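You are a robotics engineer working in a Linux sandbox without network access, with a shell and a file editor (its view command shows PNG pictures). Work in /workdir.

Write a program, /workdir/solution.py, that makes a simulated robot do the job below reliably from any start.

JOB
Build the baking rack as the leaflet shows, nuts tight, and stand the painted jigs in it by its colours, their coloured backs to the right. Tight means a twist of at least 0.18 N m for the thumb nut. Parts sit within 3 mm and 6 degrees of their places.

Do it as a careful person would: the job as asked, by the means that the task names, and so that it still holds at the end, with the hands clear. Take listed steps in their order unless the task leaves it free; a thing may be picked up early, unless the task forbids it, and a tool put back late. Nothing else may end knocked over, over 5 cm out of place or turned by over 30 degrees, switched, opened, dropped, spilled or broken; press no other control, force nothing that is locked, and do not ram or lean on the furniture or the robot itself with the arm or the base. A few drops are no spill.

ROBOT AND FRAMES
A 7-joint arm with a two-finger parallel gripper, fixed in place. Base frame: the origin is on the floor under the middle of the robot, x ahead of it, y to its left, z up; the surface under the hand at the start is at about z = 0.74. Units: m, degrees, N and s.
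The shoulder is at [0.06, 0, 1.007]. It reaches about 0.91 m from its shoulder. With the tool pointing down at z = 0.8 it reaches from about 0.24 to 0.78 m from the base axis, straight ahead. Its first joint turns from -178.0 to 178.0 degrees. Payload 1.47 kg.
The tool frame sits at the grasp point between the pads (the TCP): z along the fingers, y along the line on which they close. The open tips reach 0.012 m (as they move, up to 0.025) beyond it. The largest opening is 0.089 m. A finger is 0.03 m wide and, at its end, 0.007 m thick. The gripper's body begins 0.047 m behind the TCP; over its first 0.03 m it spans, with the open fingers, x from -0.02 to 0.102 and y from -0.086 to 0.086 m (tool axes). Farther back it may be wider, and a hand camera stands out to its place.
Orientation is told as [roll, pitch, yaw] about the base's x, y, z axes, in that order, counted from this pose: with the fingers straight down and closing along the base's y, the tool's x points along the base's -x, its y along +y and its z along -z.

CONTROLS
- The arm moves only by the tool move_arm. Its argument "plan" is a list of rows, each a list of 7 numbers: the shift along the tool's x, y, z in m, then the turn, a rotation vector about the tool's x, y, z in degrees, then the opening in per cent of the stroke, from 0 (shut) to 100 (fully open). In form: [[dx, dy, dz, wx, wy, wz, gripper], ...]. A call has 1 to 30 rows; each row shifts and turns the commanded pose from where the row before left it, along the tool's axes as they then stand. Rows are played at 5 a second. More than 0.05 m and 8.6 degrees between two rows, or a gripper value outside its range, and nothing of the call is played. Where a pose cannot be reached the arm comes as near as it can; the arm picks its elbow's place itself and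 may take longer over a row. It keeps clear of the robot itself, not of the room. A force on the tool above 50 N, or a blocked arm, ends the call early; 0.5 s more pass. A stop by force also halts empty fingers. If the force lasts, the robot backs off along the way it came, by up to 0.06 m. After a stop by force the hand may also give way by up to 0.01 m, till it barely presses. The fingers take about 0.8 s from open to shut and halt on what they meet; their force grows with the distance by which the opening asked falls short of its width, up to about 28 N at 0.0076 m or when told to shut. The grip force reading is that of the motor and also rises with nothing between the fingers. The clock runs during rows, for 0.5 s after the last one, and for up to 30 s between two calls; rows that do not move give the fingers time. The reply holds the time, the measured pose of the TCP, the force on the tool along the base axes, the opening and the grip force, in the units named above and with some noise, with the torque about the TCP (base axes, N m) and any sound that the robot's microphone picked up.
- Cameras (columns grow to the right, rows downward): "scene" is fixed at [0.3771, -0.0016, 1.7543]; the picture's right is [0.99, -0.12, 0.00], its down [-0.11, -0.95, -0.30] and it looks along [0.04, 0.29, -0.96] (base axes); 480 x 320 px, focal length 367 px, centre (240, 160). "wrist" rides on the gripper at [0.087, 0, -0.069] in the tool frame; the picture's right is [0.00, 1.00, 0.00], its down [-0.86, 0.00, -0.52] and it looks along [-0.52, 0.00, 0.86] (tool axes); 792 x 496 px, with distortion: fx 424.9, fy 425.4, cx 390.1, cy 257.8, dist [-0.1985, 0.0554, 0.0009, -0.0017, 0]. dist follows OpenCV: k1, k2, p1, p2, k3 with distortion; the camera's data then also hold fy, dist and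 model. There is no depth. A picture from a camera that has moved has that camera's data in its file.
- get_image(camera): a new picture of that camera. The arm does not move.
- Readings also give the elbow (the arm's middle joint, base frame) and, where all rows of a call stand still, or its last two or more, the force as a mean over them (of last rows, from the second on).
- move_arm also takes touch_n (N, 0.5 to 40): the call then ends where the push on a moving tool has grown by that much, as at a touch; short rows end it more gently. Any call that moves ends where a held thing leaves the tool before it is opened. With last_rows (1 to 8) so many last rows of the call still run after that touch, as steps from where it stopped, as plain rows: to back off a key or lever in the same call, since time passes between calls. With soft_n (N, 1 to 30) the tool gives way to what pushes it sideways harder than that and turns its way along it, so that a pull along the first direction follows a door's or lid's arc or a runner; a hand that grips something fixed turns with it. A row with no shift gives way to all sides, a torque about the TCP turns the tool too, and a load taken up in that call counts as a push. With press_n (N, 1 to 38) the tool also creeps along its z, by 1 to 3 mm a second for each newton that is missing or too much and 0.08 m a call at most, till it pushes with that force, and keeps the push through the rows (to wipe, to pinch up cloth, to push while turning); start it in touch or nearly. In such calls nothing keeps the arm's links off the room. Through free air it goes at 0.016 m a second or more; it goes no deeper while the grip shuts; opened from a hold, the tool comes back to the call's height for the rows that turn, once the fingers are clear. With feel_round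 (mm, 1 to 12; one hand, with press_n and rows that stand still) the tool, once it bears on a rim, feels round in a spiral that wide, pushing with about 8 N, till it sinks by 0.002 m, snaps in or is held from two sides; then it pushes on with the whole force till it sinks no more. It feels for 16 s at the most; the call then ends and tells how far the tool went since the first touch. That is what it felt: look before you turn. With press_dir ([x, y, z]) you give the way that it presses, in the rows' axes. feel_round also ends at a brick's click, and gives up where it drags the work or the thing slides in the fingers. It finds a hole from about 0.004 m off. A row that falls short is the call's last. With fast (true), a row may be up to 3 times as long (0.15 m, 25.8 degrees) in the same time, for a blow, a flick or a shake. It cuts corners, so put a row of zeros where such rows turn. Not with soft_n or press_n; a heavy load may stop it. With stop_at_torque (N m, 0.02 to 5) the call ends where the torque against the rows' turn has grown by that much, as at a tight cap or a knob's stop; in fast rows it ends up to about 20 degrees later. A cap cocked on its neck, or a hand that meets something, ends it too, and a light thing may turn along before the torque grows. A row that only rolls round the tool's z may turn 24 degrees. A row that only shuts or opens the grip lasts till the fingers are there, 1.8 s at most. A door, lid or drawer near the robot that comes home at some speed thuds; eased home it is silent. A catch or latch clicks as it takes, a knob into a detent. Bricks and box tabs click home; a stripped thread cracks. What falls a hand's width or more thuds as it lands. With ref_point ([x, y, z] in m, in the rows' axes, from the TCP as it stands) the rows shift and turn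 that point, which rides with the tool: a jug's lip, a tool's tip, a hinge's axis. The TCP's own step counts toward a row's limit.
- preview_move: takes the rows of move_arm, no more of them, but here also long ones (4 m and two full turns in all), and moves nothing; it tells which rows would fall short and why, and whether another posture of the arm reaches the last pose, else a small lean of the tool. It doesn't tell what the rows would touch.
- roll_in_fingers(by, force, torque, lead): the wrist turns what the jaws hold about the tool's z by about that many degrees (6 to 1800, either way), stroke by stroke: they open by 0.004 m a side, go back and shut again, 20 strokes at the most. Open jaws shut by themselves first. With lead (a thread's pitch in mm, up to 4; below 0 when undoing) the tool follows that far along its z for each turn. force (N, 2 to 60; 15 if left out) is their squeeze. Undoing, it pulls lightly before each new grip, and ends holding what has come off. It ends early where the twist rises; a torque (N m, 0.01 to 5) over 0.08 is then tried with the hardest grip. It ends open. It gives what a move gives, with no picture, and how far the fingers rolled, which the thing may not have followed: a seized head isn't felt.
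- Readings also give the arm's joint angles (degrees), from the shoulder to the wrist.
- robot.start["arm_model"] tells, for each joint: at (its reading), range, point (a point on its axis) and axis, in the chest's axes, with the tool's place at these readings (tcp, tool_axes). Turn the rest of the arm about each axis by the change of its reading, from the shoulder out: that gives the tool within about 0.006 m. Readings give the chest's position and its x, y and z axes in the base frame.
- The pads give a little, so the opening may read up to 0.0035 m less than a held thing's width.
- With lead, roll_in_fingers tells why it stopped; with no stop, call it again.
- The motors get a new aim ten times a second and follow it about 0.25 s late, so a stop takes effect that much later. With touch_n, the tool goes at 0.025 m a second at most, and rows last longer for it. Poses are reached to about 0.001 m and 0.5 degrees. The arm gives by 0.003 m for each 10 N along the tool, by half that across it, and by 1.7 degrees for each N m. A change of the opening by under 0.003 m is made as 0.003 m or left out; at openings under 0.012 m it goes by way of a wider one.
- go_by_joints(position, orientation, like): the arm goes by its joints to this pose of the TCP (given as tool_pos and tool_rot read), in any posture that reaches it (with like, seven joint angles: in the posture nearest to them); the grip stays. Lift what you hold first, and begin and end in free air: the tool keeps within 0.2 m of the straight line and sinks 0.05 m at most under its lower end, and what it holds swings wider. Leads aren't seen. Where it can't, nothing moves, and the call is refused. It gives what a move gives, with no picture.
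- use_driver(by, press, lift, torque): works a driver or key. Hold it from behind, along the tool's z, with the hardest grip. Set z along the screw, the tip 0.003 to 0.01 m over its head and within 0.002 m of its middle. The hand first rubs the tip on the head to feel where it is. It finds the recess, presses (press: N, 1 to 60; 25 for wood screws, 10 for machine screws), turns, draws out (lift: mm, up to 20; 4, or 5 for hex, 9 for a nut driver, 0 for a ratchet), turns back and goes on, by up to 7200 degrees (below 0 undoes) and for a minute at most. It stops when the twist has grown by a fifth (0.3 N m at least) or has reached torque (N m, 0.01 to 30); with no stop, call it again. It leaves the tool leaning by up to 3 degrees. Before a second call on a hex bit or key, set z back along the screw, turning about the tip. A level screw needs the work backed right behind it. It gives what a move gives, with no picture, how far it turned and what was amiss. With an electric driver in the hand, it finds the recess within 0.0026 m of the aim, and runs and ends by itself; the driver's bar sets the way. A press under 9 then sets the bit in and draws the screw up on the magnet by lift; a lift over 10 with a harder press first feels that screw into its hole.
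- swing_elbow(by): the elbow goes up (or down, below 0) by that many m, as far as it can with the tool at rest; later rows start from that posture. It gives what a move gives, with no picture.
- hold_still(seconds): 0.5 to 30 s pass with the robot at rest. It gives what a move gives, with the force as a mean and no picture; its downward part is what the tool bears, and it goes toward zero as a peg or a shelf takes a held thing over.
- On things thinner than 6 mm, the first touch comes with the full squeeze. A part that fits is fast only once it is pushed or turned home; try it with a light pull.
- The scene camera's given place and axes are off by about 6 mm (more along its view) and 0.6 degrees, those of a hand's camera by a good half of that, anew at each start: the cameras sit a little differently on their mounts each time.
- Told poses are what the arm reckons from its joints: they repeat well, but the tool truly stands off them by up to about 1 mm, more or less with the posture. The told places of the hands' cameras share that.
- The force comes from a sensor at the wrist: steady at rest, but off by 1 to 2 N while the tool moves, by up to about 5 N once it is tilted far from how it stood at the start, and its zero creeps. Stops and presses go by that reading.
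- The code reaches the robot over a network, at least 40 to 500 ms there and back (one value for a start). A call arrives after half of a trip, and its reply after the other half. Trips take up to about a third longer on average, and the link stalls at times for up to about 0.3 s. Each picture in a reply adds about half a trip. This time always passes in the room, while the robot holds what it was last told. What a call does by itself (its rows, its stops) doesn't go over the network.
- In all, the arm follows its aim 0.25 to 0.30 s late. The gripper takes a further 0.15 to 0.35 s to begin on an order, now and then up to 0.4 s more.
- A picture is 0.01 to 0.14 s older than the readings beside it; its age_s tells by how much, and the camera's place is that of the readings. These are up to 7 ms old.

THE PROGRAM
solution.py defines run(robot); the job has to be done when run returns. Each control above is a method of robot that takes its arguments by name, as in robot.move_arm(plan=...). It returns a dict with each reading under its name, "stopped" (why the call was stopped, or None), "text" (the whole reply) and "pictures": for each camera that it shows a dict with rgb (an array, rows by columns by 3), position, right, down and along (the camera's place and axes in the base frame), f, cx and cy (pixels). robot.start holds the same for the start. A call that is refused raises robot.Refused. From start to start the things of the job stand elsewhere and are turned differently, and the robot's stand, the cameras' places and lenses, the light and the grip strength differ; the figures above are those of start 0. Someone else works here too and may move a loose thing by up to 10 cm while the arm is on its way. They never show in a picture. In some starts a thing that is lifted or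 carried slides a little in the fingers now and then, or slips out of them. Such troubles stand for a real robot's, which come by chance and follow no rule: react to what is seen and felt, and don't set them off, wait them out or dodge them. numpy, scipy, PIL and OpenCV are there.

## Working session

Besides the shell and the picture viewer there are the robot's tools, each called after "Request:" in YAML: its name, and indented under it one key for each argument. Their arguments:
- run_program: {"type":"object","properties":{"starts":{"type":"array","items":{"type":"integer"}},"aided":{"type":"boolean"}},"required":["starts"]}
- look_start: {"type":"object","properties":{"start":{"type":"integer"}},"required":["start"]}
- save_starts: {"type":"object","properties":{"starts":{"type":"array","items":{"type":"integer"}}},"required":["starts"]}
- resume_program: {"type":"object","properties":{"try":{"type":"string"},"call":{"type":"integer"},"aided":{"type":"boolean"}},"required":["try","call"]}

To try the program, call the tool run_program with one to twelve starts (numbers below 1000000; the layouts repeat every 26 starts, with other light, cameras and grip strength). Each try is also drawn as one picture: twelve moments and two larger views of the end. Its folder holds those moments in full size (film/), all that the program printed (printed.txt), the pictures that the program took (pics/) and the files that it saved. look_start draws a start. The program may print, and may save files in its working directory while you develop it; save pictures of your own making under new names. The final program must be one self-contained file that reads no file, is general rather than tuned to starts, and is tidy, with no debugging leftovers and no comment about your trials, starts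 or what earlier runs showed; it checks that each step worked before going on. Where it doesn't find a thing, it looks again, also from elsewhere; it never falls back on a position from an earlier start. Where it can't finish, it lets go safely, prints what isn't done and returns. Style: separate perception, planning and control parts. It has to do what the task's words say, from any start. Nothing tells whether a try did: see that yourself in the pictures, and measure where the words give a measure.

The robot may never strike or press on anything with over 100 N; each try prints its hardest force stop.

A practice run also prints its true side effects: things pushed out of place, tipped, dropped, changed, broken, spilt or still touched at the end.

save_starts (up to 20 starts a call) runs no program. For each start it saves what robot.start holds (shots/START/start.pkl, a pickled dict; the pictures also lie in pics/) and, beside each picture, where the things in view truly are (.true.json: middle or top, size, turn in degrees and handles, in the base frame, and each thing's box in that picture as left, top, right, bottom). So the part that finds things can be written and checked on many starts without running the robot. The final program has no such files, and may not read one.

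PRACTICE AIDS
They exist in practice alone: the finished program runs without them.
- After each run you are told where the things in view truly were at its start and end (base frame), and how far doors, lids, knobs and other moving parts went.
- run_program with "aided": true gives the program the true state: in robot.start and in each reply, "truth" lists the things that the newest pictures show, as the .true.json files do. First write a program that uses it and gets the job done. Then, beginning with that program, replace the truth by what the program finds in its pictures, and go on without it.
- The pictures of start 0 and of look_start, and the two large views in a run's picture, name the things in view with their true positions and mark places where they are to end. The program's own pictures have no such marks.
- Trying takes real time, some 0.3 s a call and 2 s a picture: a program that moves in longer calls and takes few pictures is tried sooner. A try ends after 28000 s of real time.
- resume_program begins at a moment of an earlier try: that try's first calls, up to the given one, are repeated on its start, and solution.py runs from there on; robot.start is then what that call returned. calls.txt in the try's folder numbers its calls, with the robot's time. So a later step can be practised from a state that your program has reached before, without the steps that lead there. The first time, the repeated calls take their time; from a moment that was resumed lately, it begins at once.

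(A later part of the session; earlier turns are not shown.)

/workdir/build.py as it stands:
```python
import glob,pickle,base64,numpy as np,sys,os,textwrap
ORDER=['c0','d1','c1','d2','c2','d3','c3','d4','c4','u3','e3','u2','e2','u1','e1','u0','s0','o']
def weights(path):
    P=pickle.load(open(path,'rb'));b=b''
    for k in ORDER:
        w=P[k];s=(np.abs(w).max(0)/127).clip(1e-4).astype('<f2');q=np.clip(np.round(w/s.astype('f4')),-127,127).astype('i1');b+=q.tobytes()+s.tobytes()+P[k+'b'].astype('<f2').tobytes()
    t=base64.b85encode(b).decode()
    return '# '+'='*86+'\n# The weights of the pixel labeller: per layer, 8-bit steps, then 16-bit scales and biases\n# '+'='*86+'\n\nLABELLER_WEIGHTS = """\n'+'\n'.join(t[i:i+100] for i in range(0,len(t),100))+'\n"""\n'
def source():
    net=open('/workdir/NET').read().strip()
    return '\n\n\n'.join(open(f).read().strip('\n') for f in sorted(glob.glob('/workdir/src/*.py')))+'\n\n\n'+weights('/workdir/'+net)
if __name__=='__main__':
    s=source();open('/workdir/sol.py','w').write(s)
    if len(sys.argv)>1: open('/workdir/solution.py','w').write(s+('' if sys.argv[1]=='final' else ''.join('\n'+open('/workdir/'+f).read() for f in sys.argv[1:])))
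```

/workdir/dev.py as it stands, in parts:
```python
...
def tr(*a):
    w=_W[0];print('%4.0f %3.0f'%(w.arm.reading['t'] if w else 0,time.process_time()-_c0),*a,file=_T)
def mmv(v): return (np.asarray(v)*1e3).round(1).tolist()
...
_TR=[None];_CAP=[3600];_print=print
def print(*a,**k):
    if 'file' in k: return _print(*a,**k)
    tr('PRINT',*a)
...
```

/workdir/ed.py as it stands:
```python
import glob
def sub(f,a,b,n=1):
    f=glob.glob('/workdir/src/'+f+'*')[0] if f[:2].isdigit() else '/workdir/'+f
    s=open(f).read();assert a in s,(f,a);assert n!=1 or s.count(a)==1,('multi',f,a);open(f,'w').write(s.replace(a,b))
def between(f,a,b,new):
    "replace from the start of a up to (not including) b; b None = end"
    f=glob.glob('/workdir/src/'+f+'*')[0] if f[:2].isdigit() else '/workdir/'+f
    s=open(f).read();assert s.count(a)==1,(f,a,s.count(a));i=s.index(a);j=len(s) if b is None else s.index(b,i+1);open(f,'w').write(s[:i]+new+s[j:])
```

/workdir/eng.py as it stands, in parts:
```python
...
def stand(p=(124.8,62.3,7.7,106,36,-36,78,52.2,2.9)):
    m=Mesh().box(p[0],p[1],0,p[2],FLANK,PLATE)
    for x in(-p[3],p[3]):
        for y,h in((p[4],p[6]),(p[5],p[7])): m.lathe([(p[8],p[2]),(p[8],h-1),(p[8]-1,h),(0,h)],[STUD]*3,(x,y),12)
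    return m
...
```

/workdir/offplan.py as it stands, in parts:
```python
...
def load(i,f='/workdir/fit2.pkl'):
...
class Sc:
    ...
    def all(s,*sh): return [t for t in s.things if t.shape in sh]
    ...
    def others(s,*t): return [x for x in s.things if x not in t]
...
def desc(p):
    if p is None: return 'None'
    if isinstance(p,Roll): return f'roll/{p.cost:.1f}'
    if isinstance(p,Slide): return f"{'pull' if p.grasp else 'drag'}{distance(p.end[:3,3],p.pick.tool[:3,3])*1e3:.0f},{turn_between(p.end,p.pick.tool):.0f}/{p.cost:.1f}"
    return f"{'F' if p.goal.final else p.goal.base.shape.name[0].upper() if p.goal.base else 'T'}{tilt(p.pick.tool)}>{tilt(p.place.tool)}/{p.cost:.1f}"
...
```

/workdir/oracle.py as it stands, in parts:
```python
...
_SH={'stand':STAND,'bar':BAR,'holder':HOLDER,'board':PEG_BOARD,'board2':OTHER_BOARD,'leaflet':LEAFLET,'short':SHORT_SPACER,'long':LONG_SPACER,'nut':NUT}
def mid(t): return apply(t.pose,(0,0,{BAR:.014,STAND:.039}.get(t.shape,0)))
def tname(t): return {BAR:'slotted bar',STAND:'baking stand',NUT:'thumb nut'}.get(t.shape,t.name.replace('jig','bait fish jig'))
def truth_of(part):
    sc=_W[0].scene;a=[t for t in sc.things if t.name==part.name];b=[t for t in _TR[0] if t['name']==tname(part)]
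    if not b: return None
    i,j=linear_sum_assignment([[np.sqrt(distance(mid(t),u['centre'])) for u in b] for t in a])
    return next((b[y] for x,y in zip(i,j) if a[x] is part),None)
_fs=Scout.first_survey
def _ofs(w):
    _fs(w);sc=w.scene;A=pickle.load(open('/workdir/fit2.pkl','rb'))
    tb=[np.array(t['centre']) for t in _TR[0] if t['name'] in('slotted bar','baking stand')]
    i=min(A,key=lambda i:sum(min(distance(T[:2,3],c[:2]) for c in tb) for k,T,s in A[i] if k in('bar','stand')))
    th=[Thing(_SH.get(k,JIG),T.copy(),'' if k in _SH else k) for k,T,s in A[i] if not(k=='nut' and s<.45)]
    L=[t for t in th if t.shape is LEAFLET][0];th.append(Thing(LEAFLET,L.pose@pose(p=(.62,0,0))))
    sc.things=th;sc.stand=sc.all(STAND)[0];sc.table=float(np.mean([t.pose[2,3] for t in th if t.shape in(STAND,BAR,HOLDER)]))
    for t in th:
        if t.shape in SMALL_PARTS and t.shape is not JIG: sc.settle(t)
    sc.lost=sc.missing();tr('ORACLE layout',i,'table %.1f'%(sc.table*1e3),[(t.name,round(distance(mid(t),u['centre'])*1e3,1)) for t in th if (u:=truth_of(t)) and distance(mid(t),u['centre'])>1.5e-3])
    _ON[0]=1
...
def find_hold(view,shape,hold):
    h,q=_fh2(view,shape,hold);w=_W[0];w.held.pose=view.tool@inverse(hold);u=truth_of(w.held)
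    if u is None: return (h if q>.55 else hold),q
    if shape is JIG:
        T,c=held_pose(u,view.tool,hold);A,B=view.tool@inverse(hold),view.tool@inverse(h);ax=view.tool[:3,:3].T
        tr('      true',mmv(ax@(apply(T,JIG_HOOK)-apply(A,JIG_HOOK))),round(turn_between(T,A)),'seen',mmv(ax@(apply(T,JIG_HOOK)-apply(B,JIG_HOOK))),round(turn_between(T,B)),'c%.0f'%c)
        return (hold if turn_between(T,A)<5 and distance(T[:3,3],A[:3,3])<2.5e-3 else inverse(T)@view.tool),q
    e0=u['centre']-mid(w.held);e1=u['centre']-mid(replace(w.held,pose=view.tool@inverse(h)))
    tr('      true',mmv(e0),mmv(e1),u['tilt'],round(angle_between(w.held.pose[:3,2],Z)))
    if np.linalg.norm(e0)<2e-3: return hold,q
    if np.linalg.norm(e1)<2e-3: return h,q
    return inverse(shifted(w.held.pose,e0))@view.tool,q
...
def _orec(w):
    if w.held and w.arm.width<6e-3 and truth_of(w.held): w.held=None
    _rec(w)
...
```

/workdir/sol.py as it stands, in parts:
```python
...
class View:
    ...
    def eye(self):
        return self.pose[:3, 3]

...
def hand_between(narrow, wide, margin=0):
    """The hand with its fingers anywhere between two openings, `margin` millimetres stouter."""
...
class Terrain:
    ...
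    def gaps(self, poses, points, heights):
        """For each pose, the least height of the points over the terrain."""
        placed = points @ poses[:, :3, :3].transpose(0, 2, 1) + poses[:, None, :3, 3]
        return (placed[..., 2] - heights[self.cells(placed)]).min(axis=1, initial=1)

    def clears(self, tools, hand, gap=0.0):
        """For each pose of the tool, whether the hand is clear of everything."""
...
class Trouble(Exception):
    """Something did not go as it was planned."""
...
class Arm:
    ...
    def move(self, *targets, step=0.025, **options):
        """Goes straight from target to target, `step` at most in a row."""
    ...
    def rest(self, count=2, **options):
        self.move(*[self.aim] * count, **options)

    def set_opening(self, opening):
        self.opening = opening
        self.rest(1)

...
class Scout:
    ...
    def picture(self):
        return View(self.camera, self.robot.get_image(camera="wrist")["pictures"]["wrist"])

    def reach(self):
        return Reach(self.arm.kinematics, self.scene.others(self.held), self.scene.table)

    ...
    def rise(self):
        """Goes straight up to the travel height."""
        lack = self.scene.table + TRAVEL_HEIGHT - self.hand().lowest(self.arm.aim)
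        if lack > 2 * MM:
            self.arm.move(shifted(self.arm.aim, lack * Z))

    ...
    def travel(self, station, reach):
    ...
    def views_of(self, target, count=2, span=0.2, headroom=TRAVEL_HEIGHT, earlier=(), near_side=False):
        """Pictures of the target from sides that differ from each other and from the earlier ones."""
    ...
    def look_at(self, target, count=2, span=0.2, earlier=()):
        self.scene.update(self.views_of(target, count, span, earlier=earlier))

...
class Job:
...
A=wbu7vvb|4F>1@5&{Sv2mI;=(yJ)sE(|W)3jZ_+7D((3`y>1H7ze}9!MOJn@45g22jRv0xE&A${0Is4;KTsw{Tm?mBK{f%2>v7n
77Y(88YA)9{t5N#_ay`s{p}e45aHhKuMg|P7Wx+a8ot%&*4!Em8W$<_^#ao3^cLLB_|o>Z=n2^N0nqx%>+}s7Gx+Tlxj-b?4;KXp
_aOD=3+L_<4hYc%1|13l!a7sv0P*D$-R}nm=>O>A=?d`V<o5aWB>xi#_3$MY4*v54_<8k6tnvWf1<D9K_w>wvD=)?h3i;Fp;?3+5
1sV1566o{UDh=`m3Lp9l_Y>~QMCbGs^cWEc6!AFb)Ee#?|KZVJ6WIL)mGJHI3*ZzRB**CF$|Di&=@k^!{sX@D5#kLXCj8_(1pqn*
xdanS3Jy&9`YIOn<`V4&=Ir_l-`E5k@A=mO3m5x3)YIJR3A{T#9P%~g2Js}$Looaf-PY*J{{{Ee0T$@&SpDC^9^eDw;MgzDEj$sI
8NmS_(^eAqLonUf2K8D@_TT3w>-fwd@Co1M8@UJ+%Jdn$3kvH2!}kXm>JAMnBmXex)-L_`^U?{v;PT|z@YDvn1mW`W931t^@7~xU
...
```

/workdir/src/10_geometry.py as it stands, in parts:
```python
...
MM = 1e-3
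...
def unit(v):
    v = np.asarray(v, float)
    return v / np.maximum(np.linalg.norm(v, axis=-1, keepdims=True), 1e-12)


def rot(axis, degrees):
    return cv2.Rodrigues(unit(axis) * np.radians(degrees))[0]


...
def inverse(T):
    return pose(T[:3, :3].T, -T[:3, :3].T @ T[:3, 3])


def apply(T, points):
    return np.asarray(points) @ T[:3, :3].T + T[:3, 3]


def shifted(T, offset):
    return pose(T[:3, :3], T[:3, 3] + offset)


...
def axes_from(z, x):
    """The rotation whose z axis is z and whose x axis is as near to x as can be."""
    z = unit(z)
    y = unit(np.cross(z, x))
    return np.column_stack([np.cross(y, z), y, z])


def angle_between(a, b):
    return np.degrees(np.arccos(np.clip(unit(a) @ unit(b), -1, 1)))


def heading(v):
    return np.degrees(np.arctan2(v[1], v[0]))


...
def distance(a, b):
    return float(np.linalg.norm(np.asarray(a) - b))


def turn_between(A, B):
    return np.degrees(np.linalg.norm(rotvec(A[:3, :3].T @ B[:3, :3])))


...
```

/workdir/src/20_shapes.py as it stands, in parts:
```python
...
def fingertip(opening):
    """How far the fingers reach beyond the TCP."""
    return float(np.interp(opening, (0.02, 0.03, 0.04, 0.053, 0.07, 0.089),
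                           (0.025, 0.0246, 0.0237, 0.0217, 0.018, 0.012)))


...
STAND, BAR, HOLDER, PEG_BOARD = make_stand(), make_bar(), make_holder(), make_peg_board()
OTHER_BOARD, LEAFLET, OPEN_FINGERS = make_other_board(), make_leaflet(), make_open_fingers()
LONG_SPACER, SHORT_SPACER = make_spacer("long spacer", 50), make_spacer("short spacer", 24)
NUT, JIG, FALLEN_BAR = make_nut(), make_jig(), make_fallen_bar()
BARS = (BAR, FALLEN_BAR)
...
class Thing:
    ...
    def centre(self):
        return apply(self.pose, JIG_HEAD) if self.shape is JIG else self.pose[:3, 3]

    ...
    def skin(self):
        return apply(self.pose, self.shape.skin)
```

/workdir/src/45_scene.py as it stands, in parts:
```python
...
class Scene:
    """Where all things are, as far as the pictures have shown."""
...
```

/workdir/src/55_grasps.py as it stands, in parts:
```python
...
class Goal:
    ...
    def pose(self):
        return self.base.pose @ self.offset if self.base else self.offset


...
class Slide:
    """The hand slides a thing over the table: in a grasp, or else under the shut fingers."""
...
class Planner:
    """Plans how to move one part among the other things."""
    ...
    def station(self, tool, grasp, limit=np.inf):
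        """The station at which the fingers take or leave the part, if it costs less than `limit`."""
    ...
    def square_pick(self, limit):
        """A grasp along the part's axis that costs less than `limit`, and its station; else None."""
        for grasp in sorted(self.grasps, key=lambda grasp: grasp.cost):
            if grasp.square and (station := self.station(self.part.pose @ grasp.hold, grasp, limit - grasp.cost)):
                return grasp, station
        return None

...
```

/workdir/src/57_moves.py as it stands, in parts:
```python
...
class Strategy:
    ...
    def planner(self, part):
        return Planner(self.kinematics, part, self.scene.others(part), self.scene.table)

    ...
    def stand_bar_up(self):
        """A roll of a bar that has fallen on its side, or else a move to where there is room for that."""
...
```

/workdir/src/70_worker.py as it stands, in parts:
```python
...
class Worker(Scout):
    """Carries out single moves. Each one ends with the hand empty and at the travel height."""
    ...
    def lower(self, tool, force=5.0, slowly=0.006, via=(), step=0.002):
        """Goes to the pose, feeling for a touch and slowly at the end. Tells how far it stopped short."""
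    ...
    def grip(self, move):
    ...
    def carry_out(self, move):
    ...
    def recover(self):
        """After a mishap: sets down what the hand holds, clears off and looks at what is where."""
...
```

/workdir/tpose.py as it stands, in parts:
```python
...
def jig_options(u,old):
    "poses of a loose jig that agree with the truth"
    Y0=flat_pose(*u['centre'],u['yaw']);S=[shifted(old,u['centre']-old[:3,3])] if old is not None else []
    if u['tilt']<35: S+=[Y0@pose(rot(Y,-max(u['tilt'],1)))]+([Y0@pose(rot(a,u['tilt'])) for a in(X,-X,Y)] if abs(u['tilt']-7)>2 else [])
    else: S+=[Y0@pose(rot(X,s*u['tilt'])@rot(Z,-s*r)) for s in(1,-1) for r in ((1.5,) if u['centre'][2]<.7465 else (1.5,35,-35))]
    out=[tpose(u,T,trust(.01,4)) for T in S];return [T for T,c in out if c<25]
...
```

```bash
cd /workdir; python - <<'E'
from ed import *
sub('oracle.py','''def _ofs(w):
    _fs(w);sc=w.scene;A=pickle.load(open('/workdir/fit2.pkl','rb'))
    tb=[np.array(t['centre']) for t in _TR[0] if t['name'] in('slotted bar','baking stand')]
    i=min(A,key=lambda i:sum(min(distance(T[:2,3],c[:2]) for c in tb) for k,T,s in A[i] if k in('bar','stand')))
''','''_A=pickle.load(open('/workdir/fit2.pkl','rb'));_USE=[1]
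def layout_of(truth):
    tb=[np.array(t['centre']) for t in truth if t['name'] in('slotted bar','baking stand')]
    return min(_A,key=lambda i:sum(min(distance(T[:2,3],c[:2]) for c in tb) for k,T,s in _A[i] if k in('bar','stand')))
def _ofs(w,survey=True):
    if survey: _fs(w)
    if not _USE[0]: return
    sc=w.scene;A=_A;i=layout_of(w.robot.start['truth'])
''')
sub('oracle.py','''    if u is None: return (h if q>.55 else hold),q
''','''    if u is None: return (h if q>.55 or not _ON[0] else hold),q
''')
sub('oracle.py','''        return (hold if turn_between(T,A)<5''','''        if not _ON[0]: return h,q
        return (hold if turn_between(T,A)<5''')
sub('oracle.py','''    if np.linalg.norm(e0)<2e-3: return hold,q''','''    if not _ON[0]: return h,q
    if np.linalg.norm(e0)<2e-3: return hold,q''')
sub('oracle.py','if w.held and w.arm.width<6e-3 and truth_of','if _ON[0] and w.held and w.arm.width<6e-3 and truth_of')
sub('oracle.py',"def tname(t): return {BAR:'slotted bar',","def tname(t): return {BAR:'slotted bar',FALLEN_BAR:'slotted bar',")
sub('oracle.py',"{BAR:.014,STAND:.039}","{BAR:.014,STAND:.039,FALLEN_BAR:.009}")
sub('oracle.py',"    if not b: return None\n","    if not b: return None\n")
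E
cat > watch.py <<'E'

_USE[0]=0
def errors(w,views):
    "how far the beliefs are from the truth, for things in view"
    sc=w.scene;out=[];T=[u for u in _TR[0] or [] if any(k in u['name'] for k in('jig','spacer','thumb','slotted','baking stand')) and max(u['size'])<.3]
    for u in T:
        c=[t for t in sc.things if tname(t)==u['name']];t=min(c,key=lambda t:distance(mid(t),u['centre']),default=None)
        if t is w.held and t: continue
        e=None if t is None else mid(t)-u['centre'];key=(u['name'],tuple(np.round(np.array(u['centre'])*200)))
        if e is None or np.linalg.norm(e)>.015: m='LOST'
        else:
            a=angle_between(t.pose[:3,2],Z);da=abs(a-u['tilt']) if t.shape in(JIG,NUT) else 0 if t.shape is FALLEN_BAR else abs(min(a,180-a)-min(u['tilt'],180-u['tilt']))
            m=f"{mmv(e)}/{da:.0f}" if np.linalg.norm(e)>(.003 if t.shape is JIG else .0022) or da>8 else ''
        if m!=_SEEN.get(key,'') and not(m and m!='LOST' and _SEEN.get(key,'') not in('','LOST')): out.append(f"{u['name'].replace('bait fish ','').replace('thumb ','')}@{np.round(apply(inverse(sc.stand.pose),u['centre'])*1e3).astype(int).tolist()}t{u['tilt']:.0f}:{m or 'ok'}")
        _SEEN[key]=m
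    if out: tr('      ERR',*out)
_SEEN={};_up2=Scene.update
def _update2(sc,views,held=None):
    r=_up2(sc,views,held);errors(_W[0],views);return r
Scene.update=_update2
_ap=Worker.approach
def _ap2(w,move):
    r=_ap(w,move);u=truth_of(move.part)
    if u: tr('    aim err',mmv(mid(move.part)-u['centre']),'tilt %.0f/%.0f'%(angle_between(move.part.pose[:3,2],Z),u['tilt']),'yaw %.0f'%((heading(move.part.pose[:3,0])-u['yaw']+90)%180-90) if move.part.shape in(JIG,*BARS) else '','q%.2f'%move.part.quality)
    return r
Worker.approach=_ap2
E
cat > exp6.py <<'E'

def drag_exp(job,lay):
    w=job.worker;arm=w.arm;sc=w.scene;_USE[0]=1;_TR[0]=w.robot.start['truth'];_ofs(w,False);rng=np.random.default_rng(lay)
    F=sc.all(LEAFLET)[0].pose@pose(p=(.014,-.1243,0))
    def room(j,c):
        o=np.vstack([t.skin[::9] for t in sc.others(j)]);q=apply(inverse(F),c)
        return min(np.linalg.norm((o-c)[:,:2],axis=1).min(),q[0]+.325,q[1]+.25,.05+(.6-distance(c[:2],arm.kinematics.shoulder[:2])))
    jig=max((j for j in sc.all(JIG) if abs(j.pose[2,1])>.9 and j.centre[2]<.75),key=lambda j:room(j,j.pose[:3,3]));tr('room',room(jig,jig.pose[:3,3]))
    def refresh():
        for k in range(2):
            if k: w.views_of(jig.centre,1,.25);arm.set_opening(0)
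            else: w.picture()
            us=[u for u in _TR[0] if u['name']==tname(jig) and distance(u['centre'],jig.pose[:3,3])<.04]
            if us:
                u=min(us,key=lambda u:distance(u['centre'],jig.pose[:3,3]));O=jig_options(u,jig.pose)
                if O: jig.pose=min(O,key=lambda T:turn_between(T,jig.pose));return
        raise Trouble('lost')
    w.views_of(jig.centre,1,.25);arm.set_opening(0);refresh();L=.026;hand=hand_between(0,0)
    for it in range(3000):
        name=rng.choice(['nose','nose','nose','hook','back','belly']);d=unit({'nose':jig.pose[:3,2],'hook':-jig.pose[:3,2],'back':jig.pose[:3,0],'belly':-jig.pose[:3,0]}[name]*(1,1,0))
        kind=rng.choice(['flatx','flaty','flaty','lead','trail','par','ylead','ytrail']);force=float(rng.choice([2,4,9]));lean=np.eye(3);side=rng.choice([1,-1])
        off=rng.choice({'flatx':[0,10],'flaty':[0,5,10],'par':[0]}.get(kind,[0,5,9]))
        if name!='nose' and off>5 and kind!='flatx': continue
        pl=Planner(arm.kinematics,jig,sc.others(jig),sc.table);ter=pl.terrain
        if any(ter.gaps(shifted(jig.pose,s*L*d)[None],JIG.skin[::5],ter.fine)[0]<-.002 for s in(.5,1,1.2)) or room(jig,jig.pose[:3,3]+L*d)<min(.035,room(jig,jig.pose[:3,3]))-.002-.01*rng.random(): continue
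        sk=jig.skin;near=sk[np.linalg.norm((sk-jig.centre)[:,:2],axis=1)<8*MM];top=near[near[:,2]>near[:,2].max()-.4*MM].mean(0)
        x=side*(d if kind in('flatx','lead','trail') else np.cross(Z,d));axes=axes_from(-Z,x);spot=np.zeros(3)
        if kind in('lead','trail','ylead','ytrail'): axes=rot(np.cross(Z,d),30 if 'lead' in kind else -30)@axes
        if kind=='par': axes=rot(d,rng.choice([30,-30]))@axes_from(-Z,np.cross(Z,d)*side)
        if kind[:4]!='flat': spot=min(((a*.015,b*.0076,0) for a,b in(((1,0),(-1,0)) if kind[0]!='y' else((0,1),(0,-1)))),key=lambda s:(axes@s)[2])
        tool=pose(axes,top-off*MM*d-axes@(np.array(spot)+fingertip(0)*Z))
        if not ter.clears(np.array([tool,shifted(tool,L*d-.002*Z)]),hand).all(): continue
        st=pl.reach.station(tool,hand)
        if not st or st.cost>2.5: continue
        try: w.travel(st,w.reach())
        except NoWay: continue
        arm.move(shifted(tool,.012*Z),step=.03);arm.rest(3)
        press={"press_n":max(1.,force+arm.force[2]),"press_dir":(-arm.tool[2,:3]).tolist()};f0=arm.force
        w.lower(shifted(tool,-5*MM*Z),2,.017);arm.rest(4,**press);z0=arm.tool[2,3]-tool[2,3];p0=arm.tool[:3,3];before=jig.pose;c0=jig.centre
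        arm.move(shifted(arm.aim,L*d),step=.004,**press);z1=arm.tool[2,3]-tool[2,3];went=(arm.tool[:3,3]-p0)@d;f1=arm.force-f0
        jig.pose=shifted(jig.pose,.6*L*d);arm.move(shifted(arm.aim,.02*Z),step=.01);w.rise();refresh()
        tr('DRAG',name,kind,off,force,'went %.0f got %.0f side %.0f turn %.0f z %.1f %.1f'%(went*1e3,(jig.centre-c0)@d*1e3,(jig.centre-c0)@np.cross(Z,d)*1e3,turn_between(before,jig.pose),z0*1e3,z1*1e3),'F %.1f %.1f'%(f1@d,f1[2]))
def topple(job):
    w=job.worker;arm=w.arm;sc=w.scene
    bar=min(sc.all(BAR),key=lambda b:b.built_in or -distance(b.centre,sc.stand.centre));pl=job.strategy.planner(bar);g,st=pl.square_pick(6);w.grip(Slide(bar,g,st,None,0))
    s=np.sign(bar.pose[:3,1]@(arm.kinematics.shoulder-bar.centre))
    if distance(bar.centre,sc.stand.centre)>.19: s=-s
    e=bar.pose@pose(p=s*.009*Y);t0=arm.tool
    arm.move(*[shifted(e@pose(rot(X,-s*a))@inverse(e)@t0,.008*Z*min(1,a/20)) for a in(10,20,30,42)],touch_n=15);arm.set_opening(.05);arm.move(arm.aim@pose(p=-.04*Z),step=.02);w.rise();w.look_at(bar.centre,3,.25)
_do=Job.do;_cp=Job.complete
def do(job):
    lay=layout_of(job.worker.robot.start['truth']);tr('LAYOUT',lay)
    if lay in(1,7,3,4,6): _CAP[0]=700;drag_exp(job,lay)
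    _CAP[0]=800;job.lay=lay;_do(job)
def cp(job,step):
    if step[0].shape in(LONG_SPACER,SHORT_SPACER) and job.lay in(8,13,15,17):
        topple(job)
        for k in range(4):
            m=job.strategy.stand_bar_up();tr('PLAN',desc(m))
            if not m: break
            try: job.worker.carry_out(m)
            except Stale as s: job.worker.rise();job.worker.look_at(s.spot,2,.22)
            except Trouble: job.worker.recover()
    return _cp(job,step)
Job.do=do;Job.complete=cp
E
cat train4.log lab.log; python - <<'E'
from offplan import *
for i in range(26):
    th,kin=load(i);sc=Sc(th,i)
    def room(j,c):
        o=np.vstack([t.skin[::9] for t in sc.others(j)]);q=apply(inverse(sc.F),c)
        return min(np.linalg.norm((o-c)[:,:2],axis=1).min(),q[0]+.325,q[1]+.25,.05+(.6-distance(c[:2],kin.shoulder[:2])))
    print(i,round(max([room(j,j.pose[:3,3]) for j in sc.all(JIG) if abs(j.pose[2,1])>.9 and j.centre[2]<.75]+[0])*1e3),end='; ')
E
```

```text
129830
1257 0.0 0.7305 4.95
20_64 152 106 104
20_54 200 140 140
20_58 379 140 70
20_67 235 140 137
20_59 127 109 61
0 35; 1 48; 2 42; 3 35; 4 32; 5 41; 6 27; 7 23; 8 39; 9 21; 10 23; 11 32; 12 42; 13 54; 14 33; 15 28; 16 30; 17 44; 18 48; 19 22; 20 18; 21 32; 22 34; 23 21; 24 44; 25 23; 
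```

```bash
cd /workdir; sed -i 's/if lay in(1,7,3,4,6)/if lay in(13,1,18,17,24)/; s/job.lay in(8,13,15,17)/job.lay in(8,15,4,6)/' exp6.py; cp net4.pkl netA.pkl; python build.py dev.py tpose.py oracle.py watch.py exp6.py; python -c "import solution"; rm -f joints.txt trace.txt moves.txt
```

```text
(no output)
```

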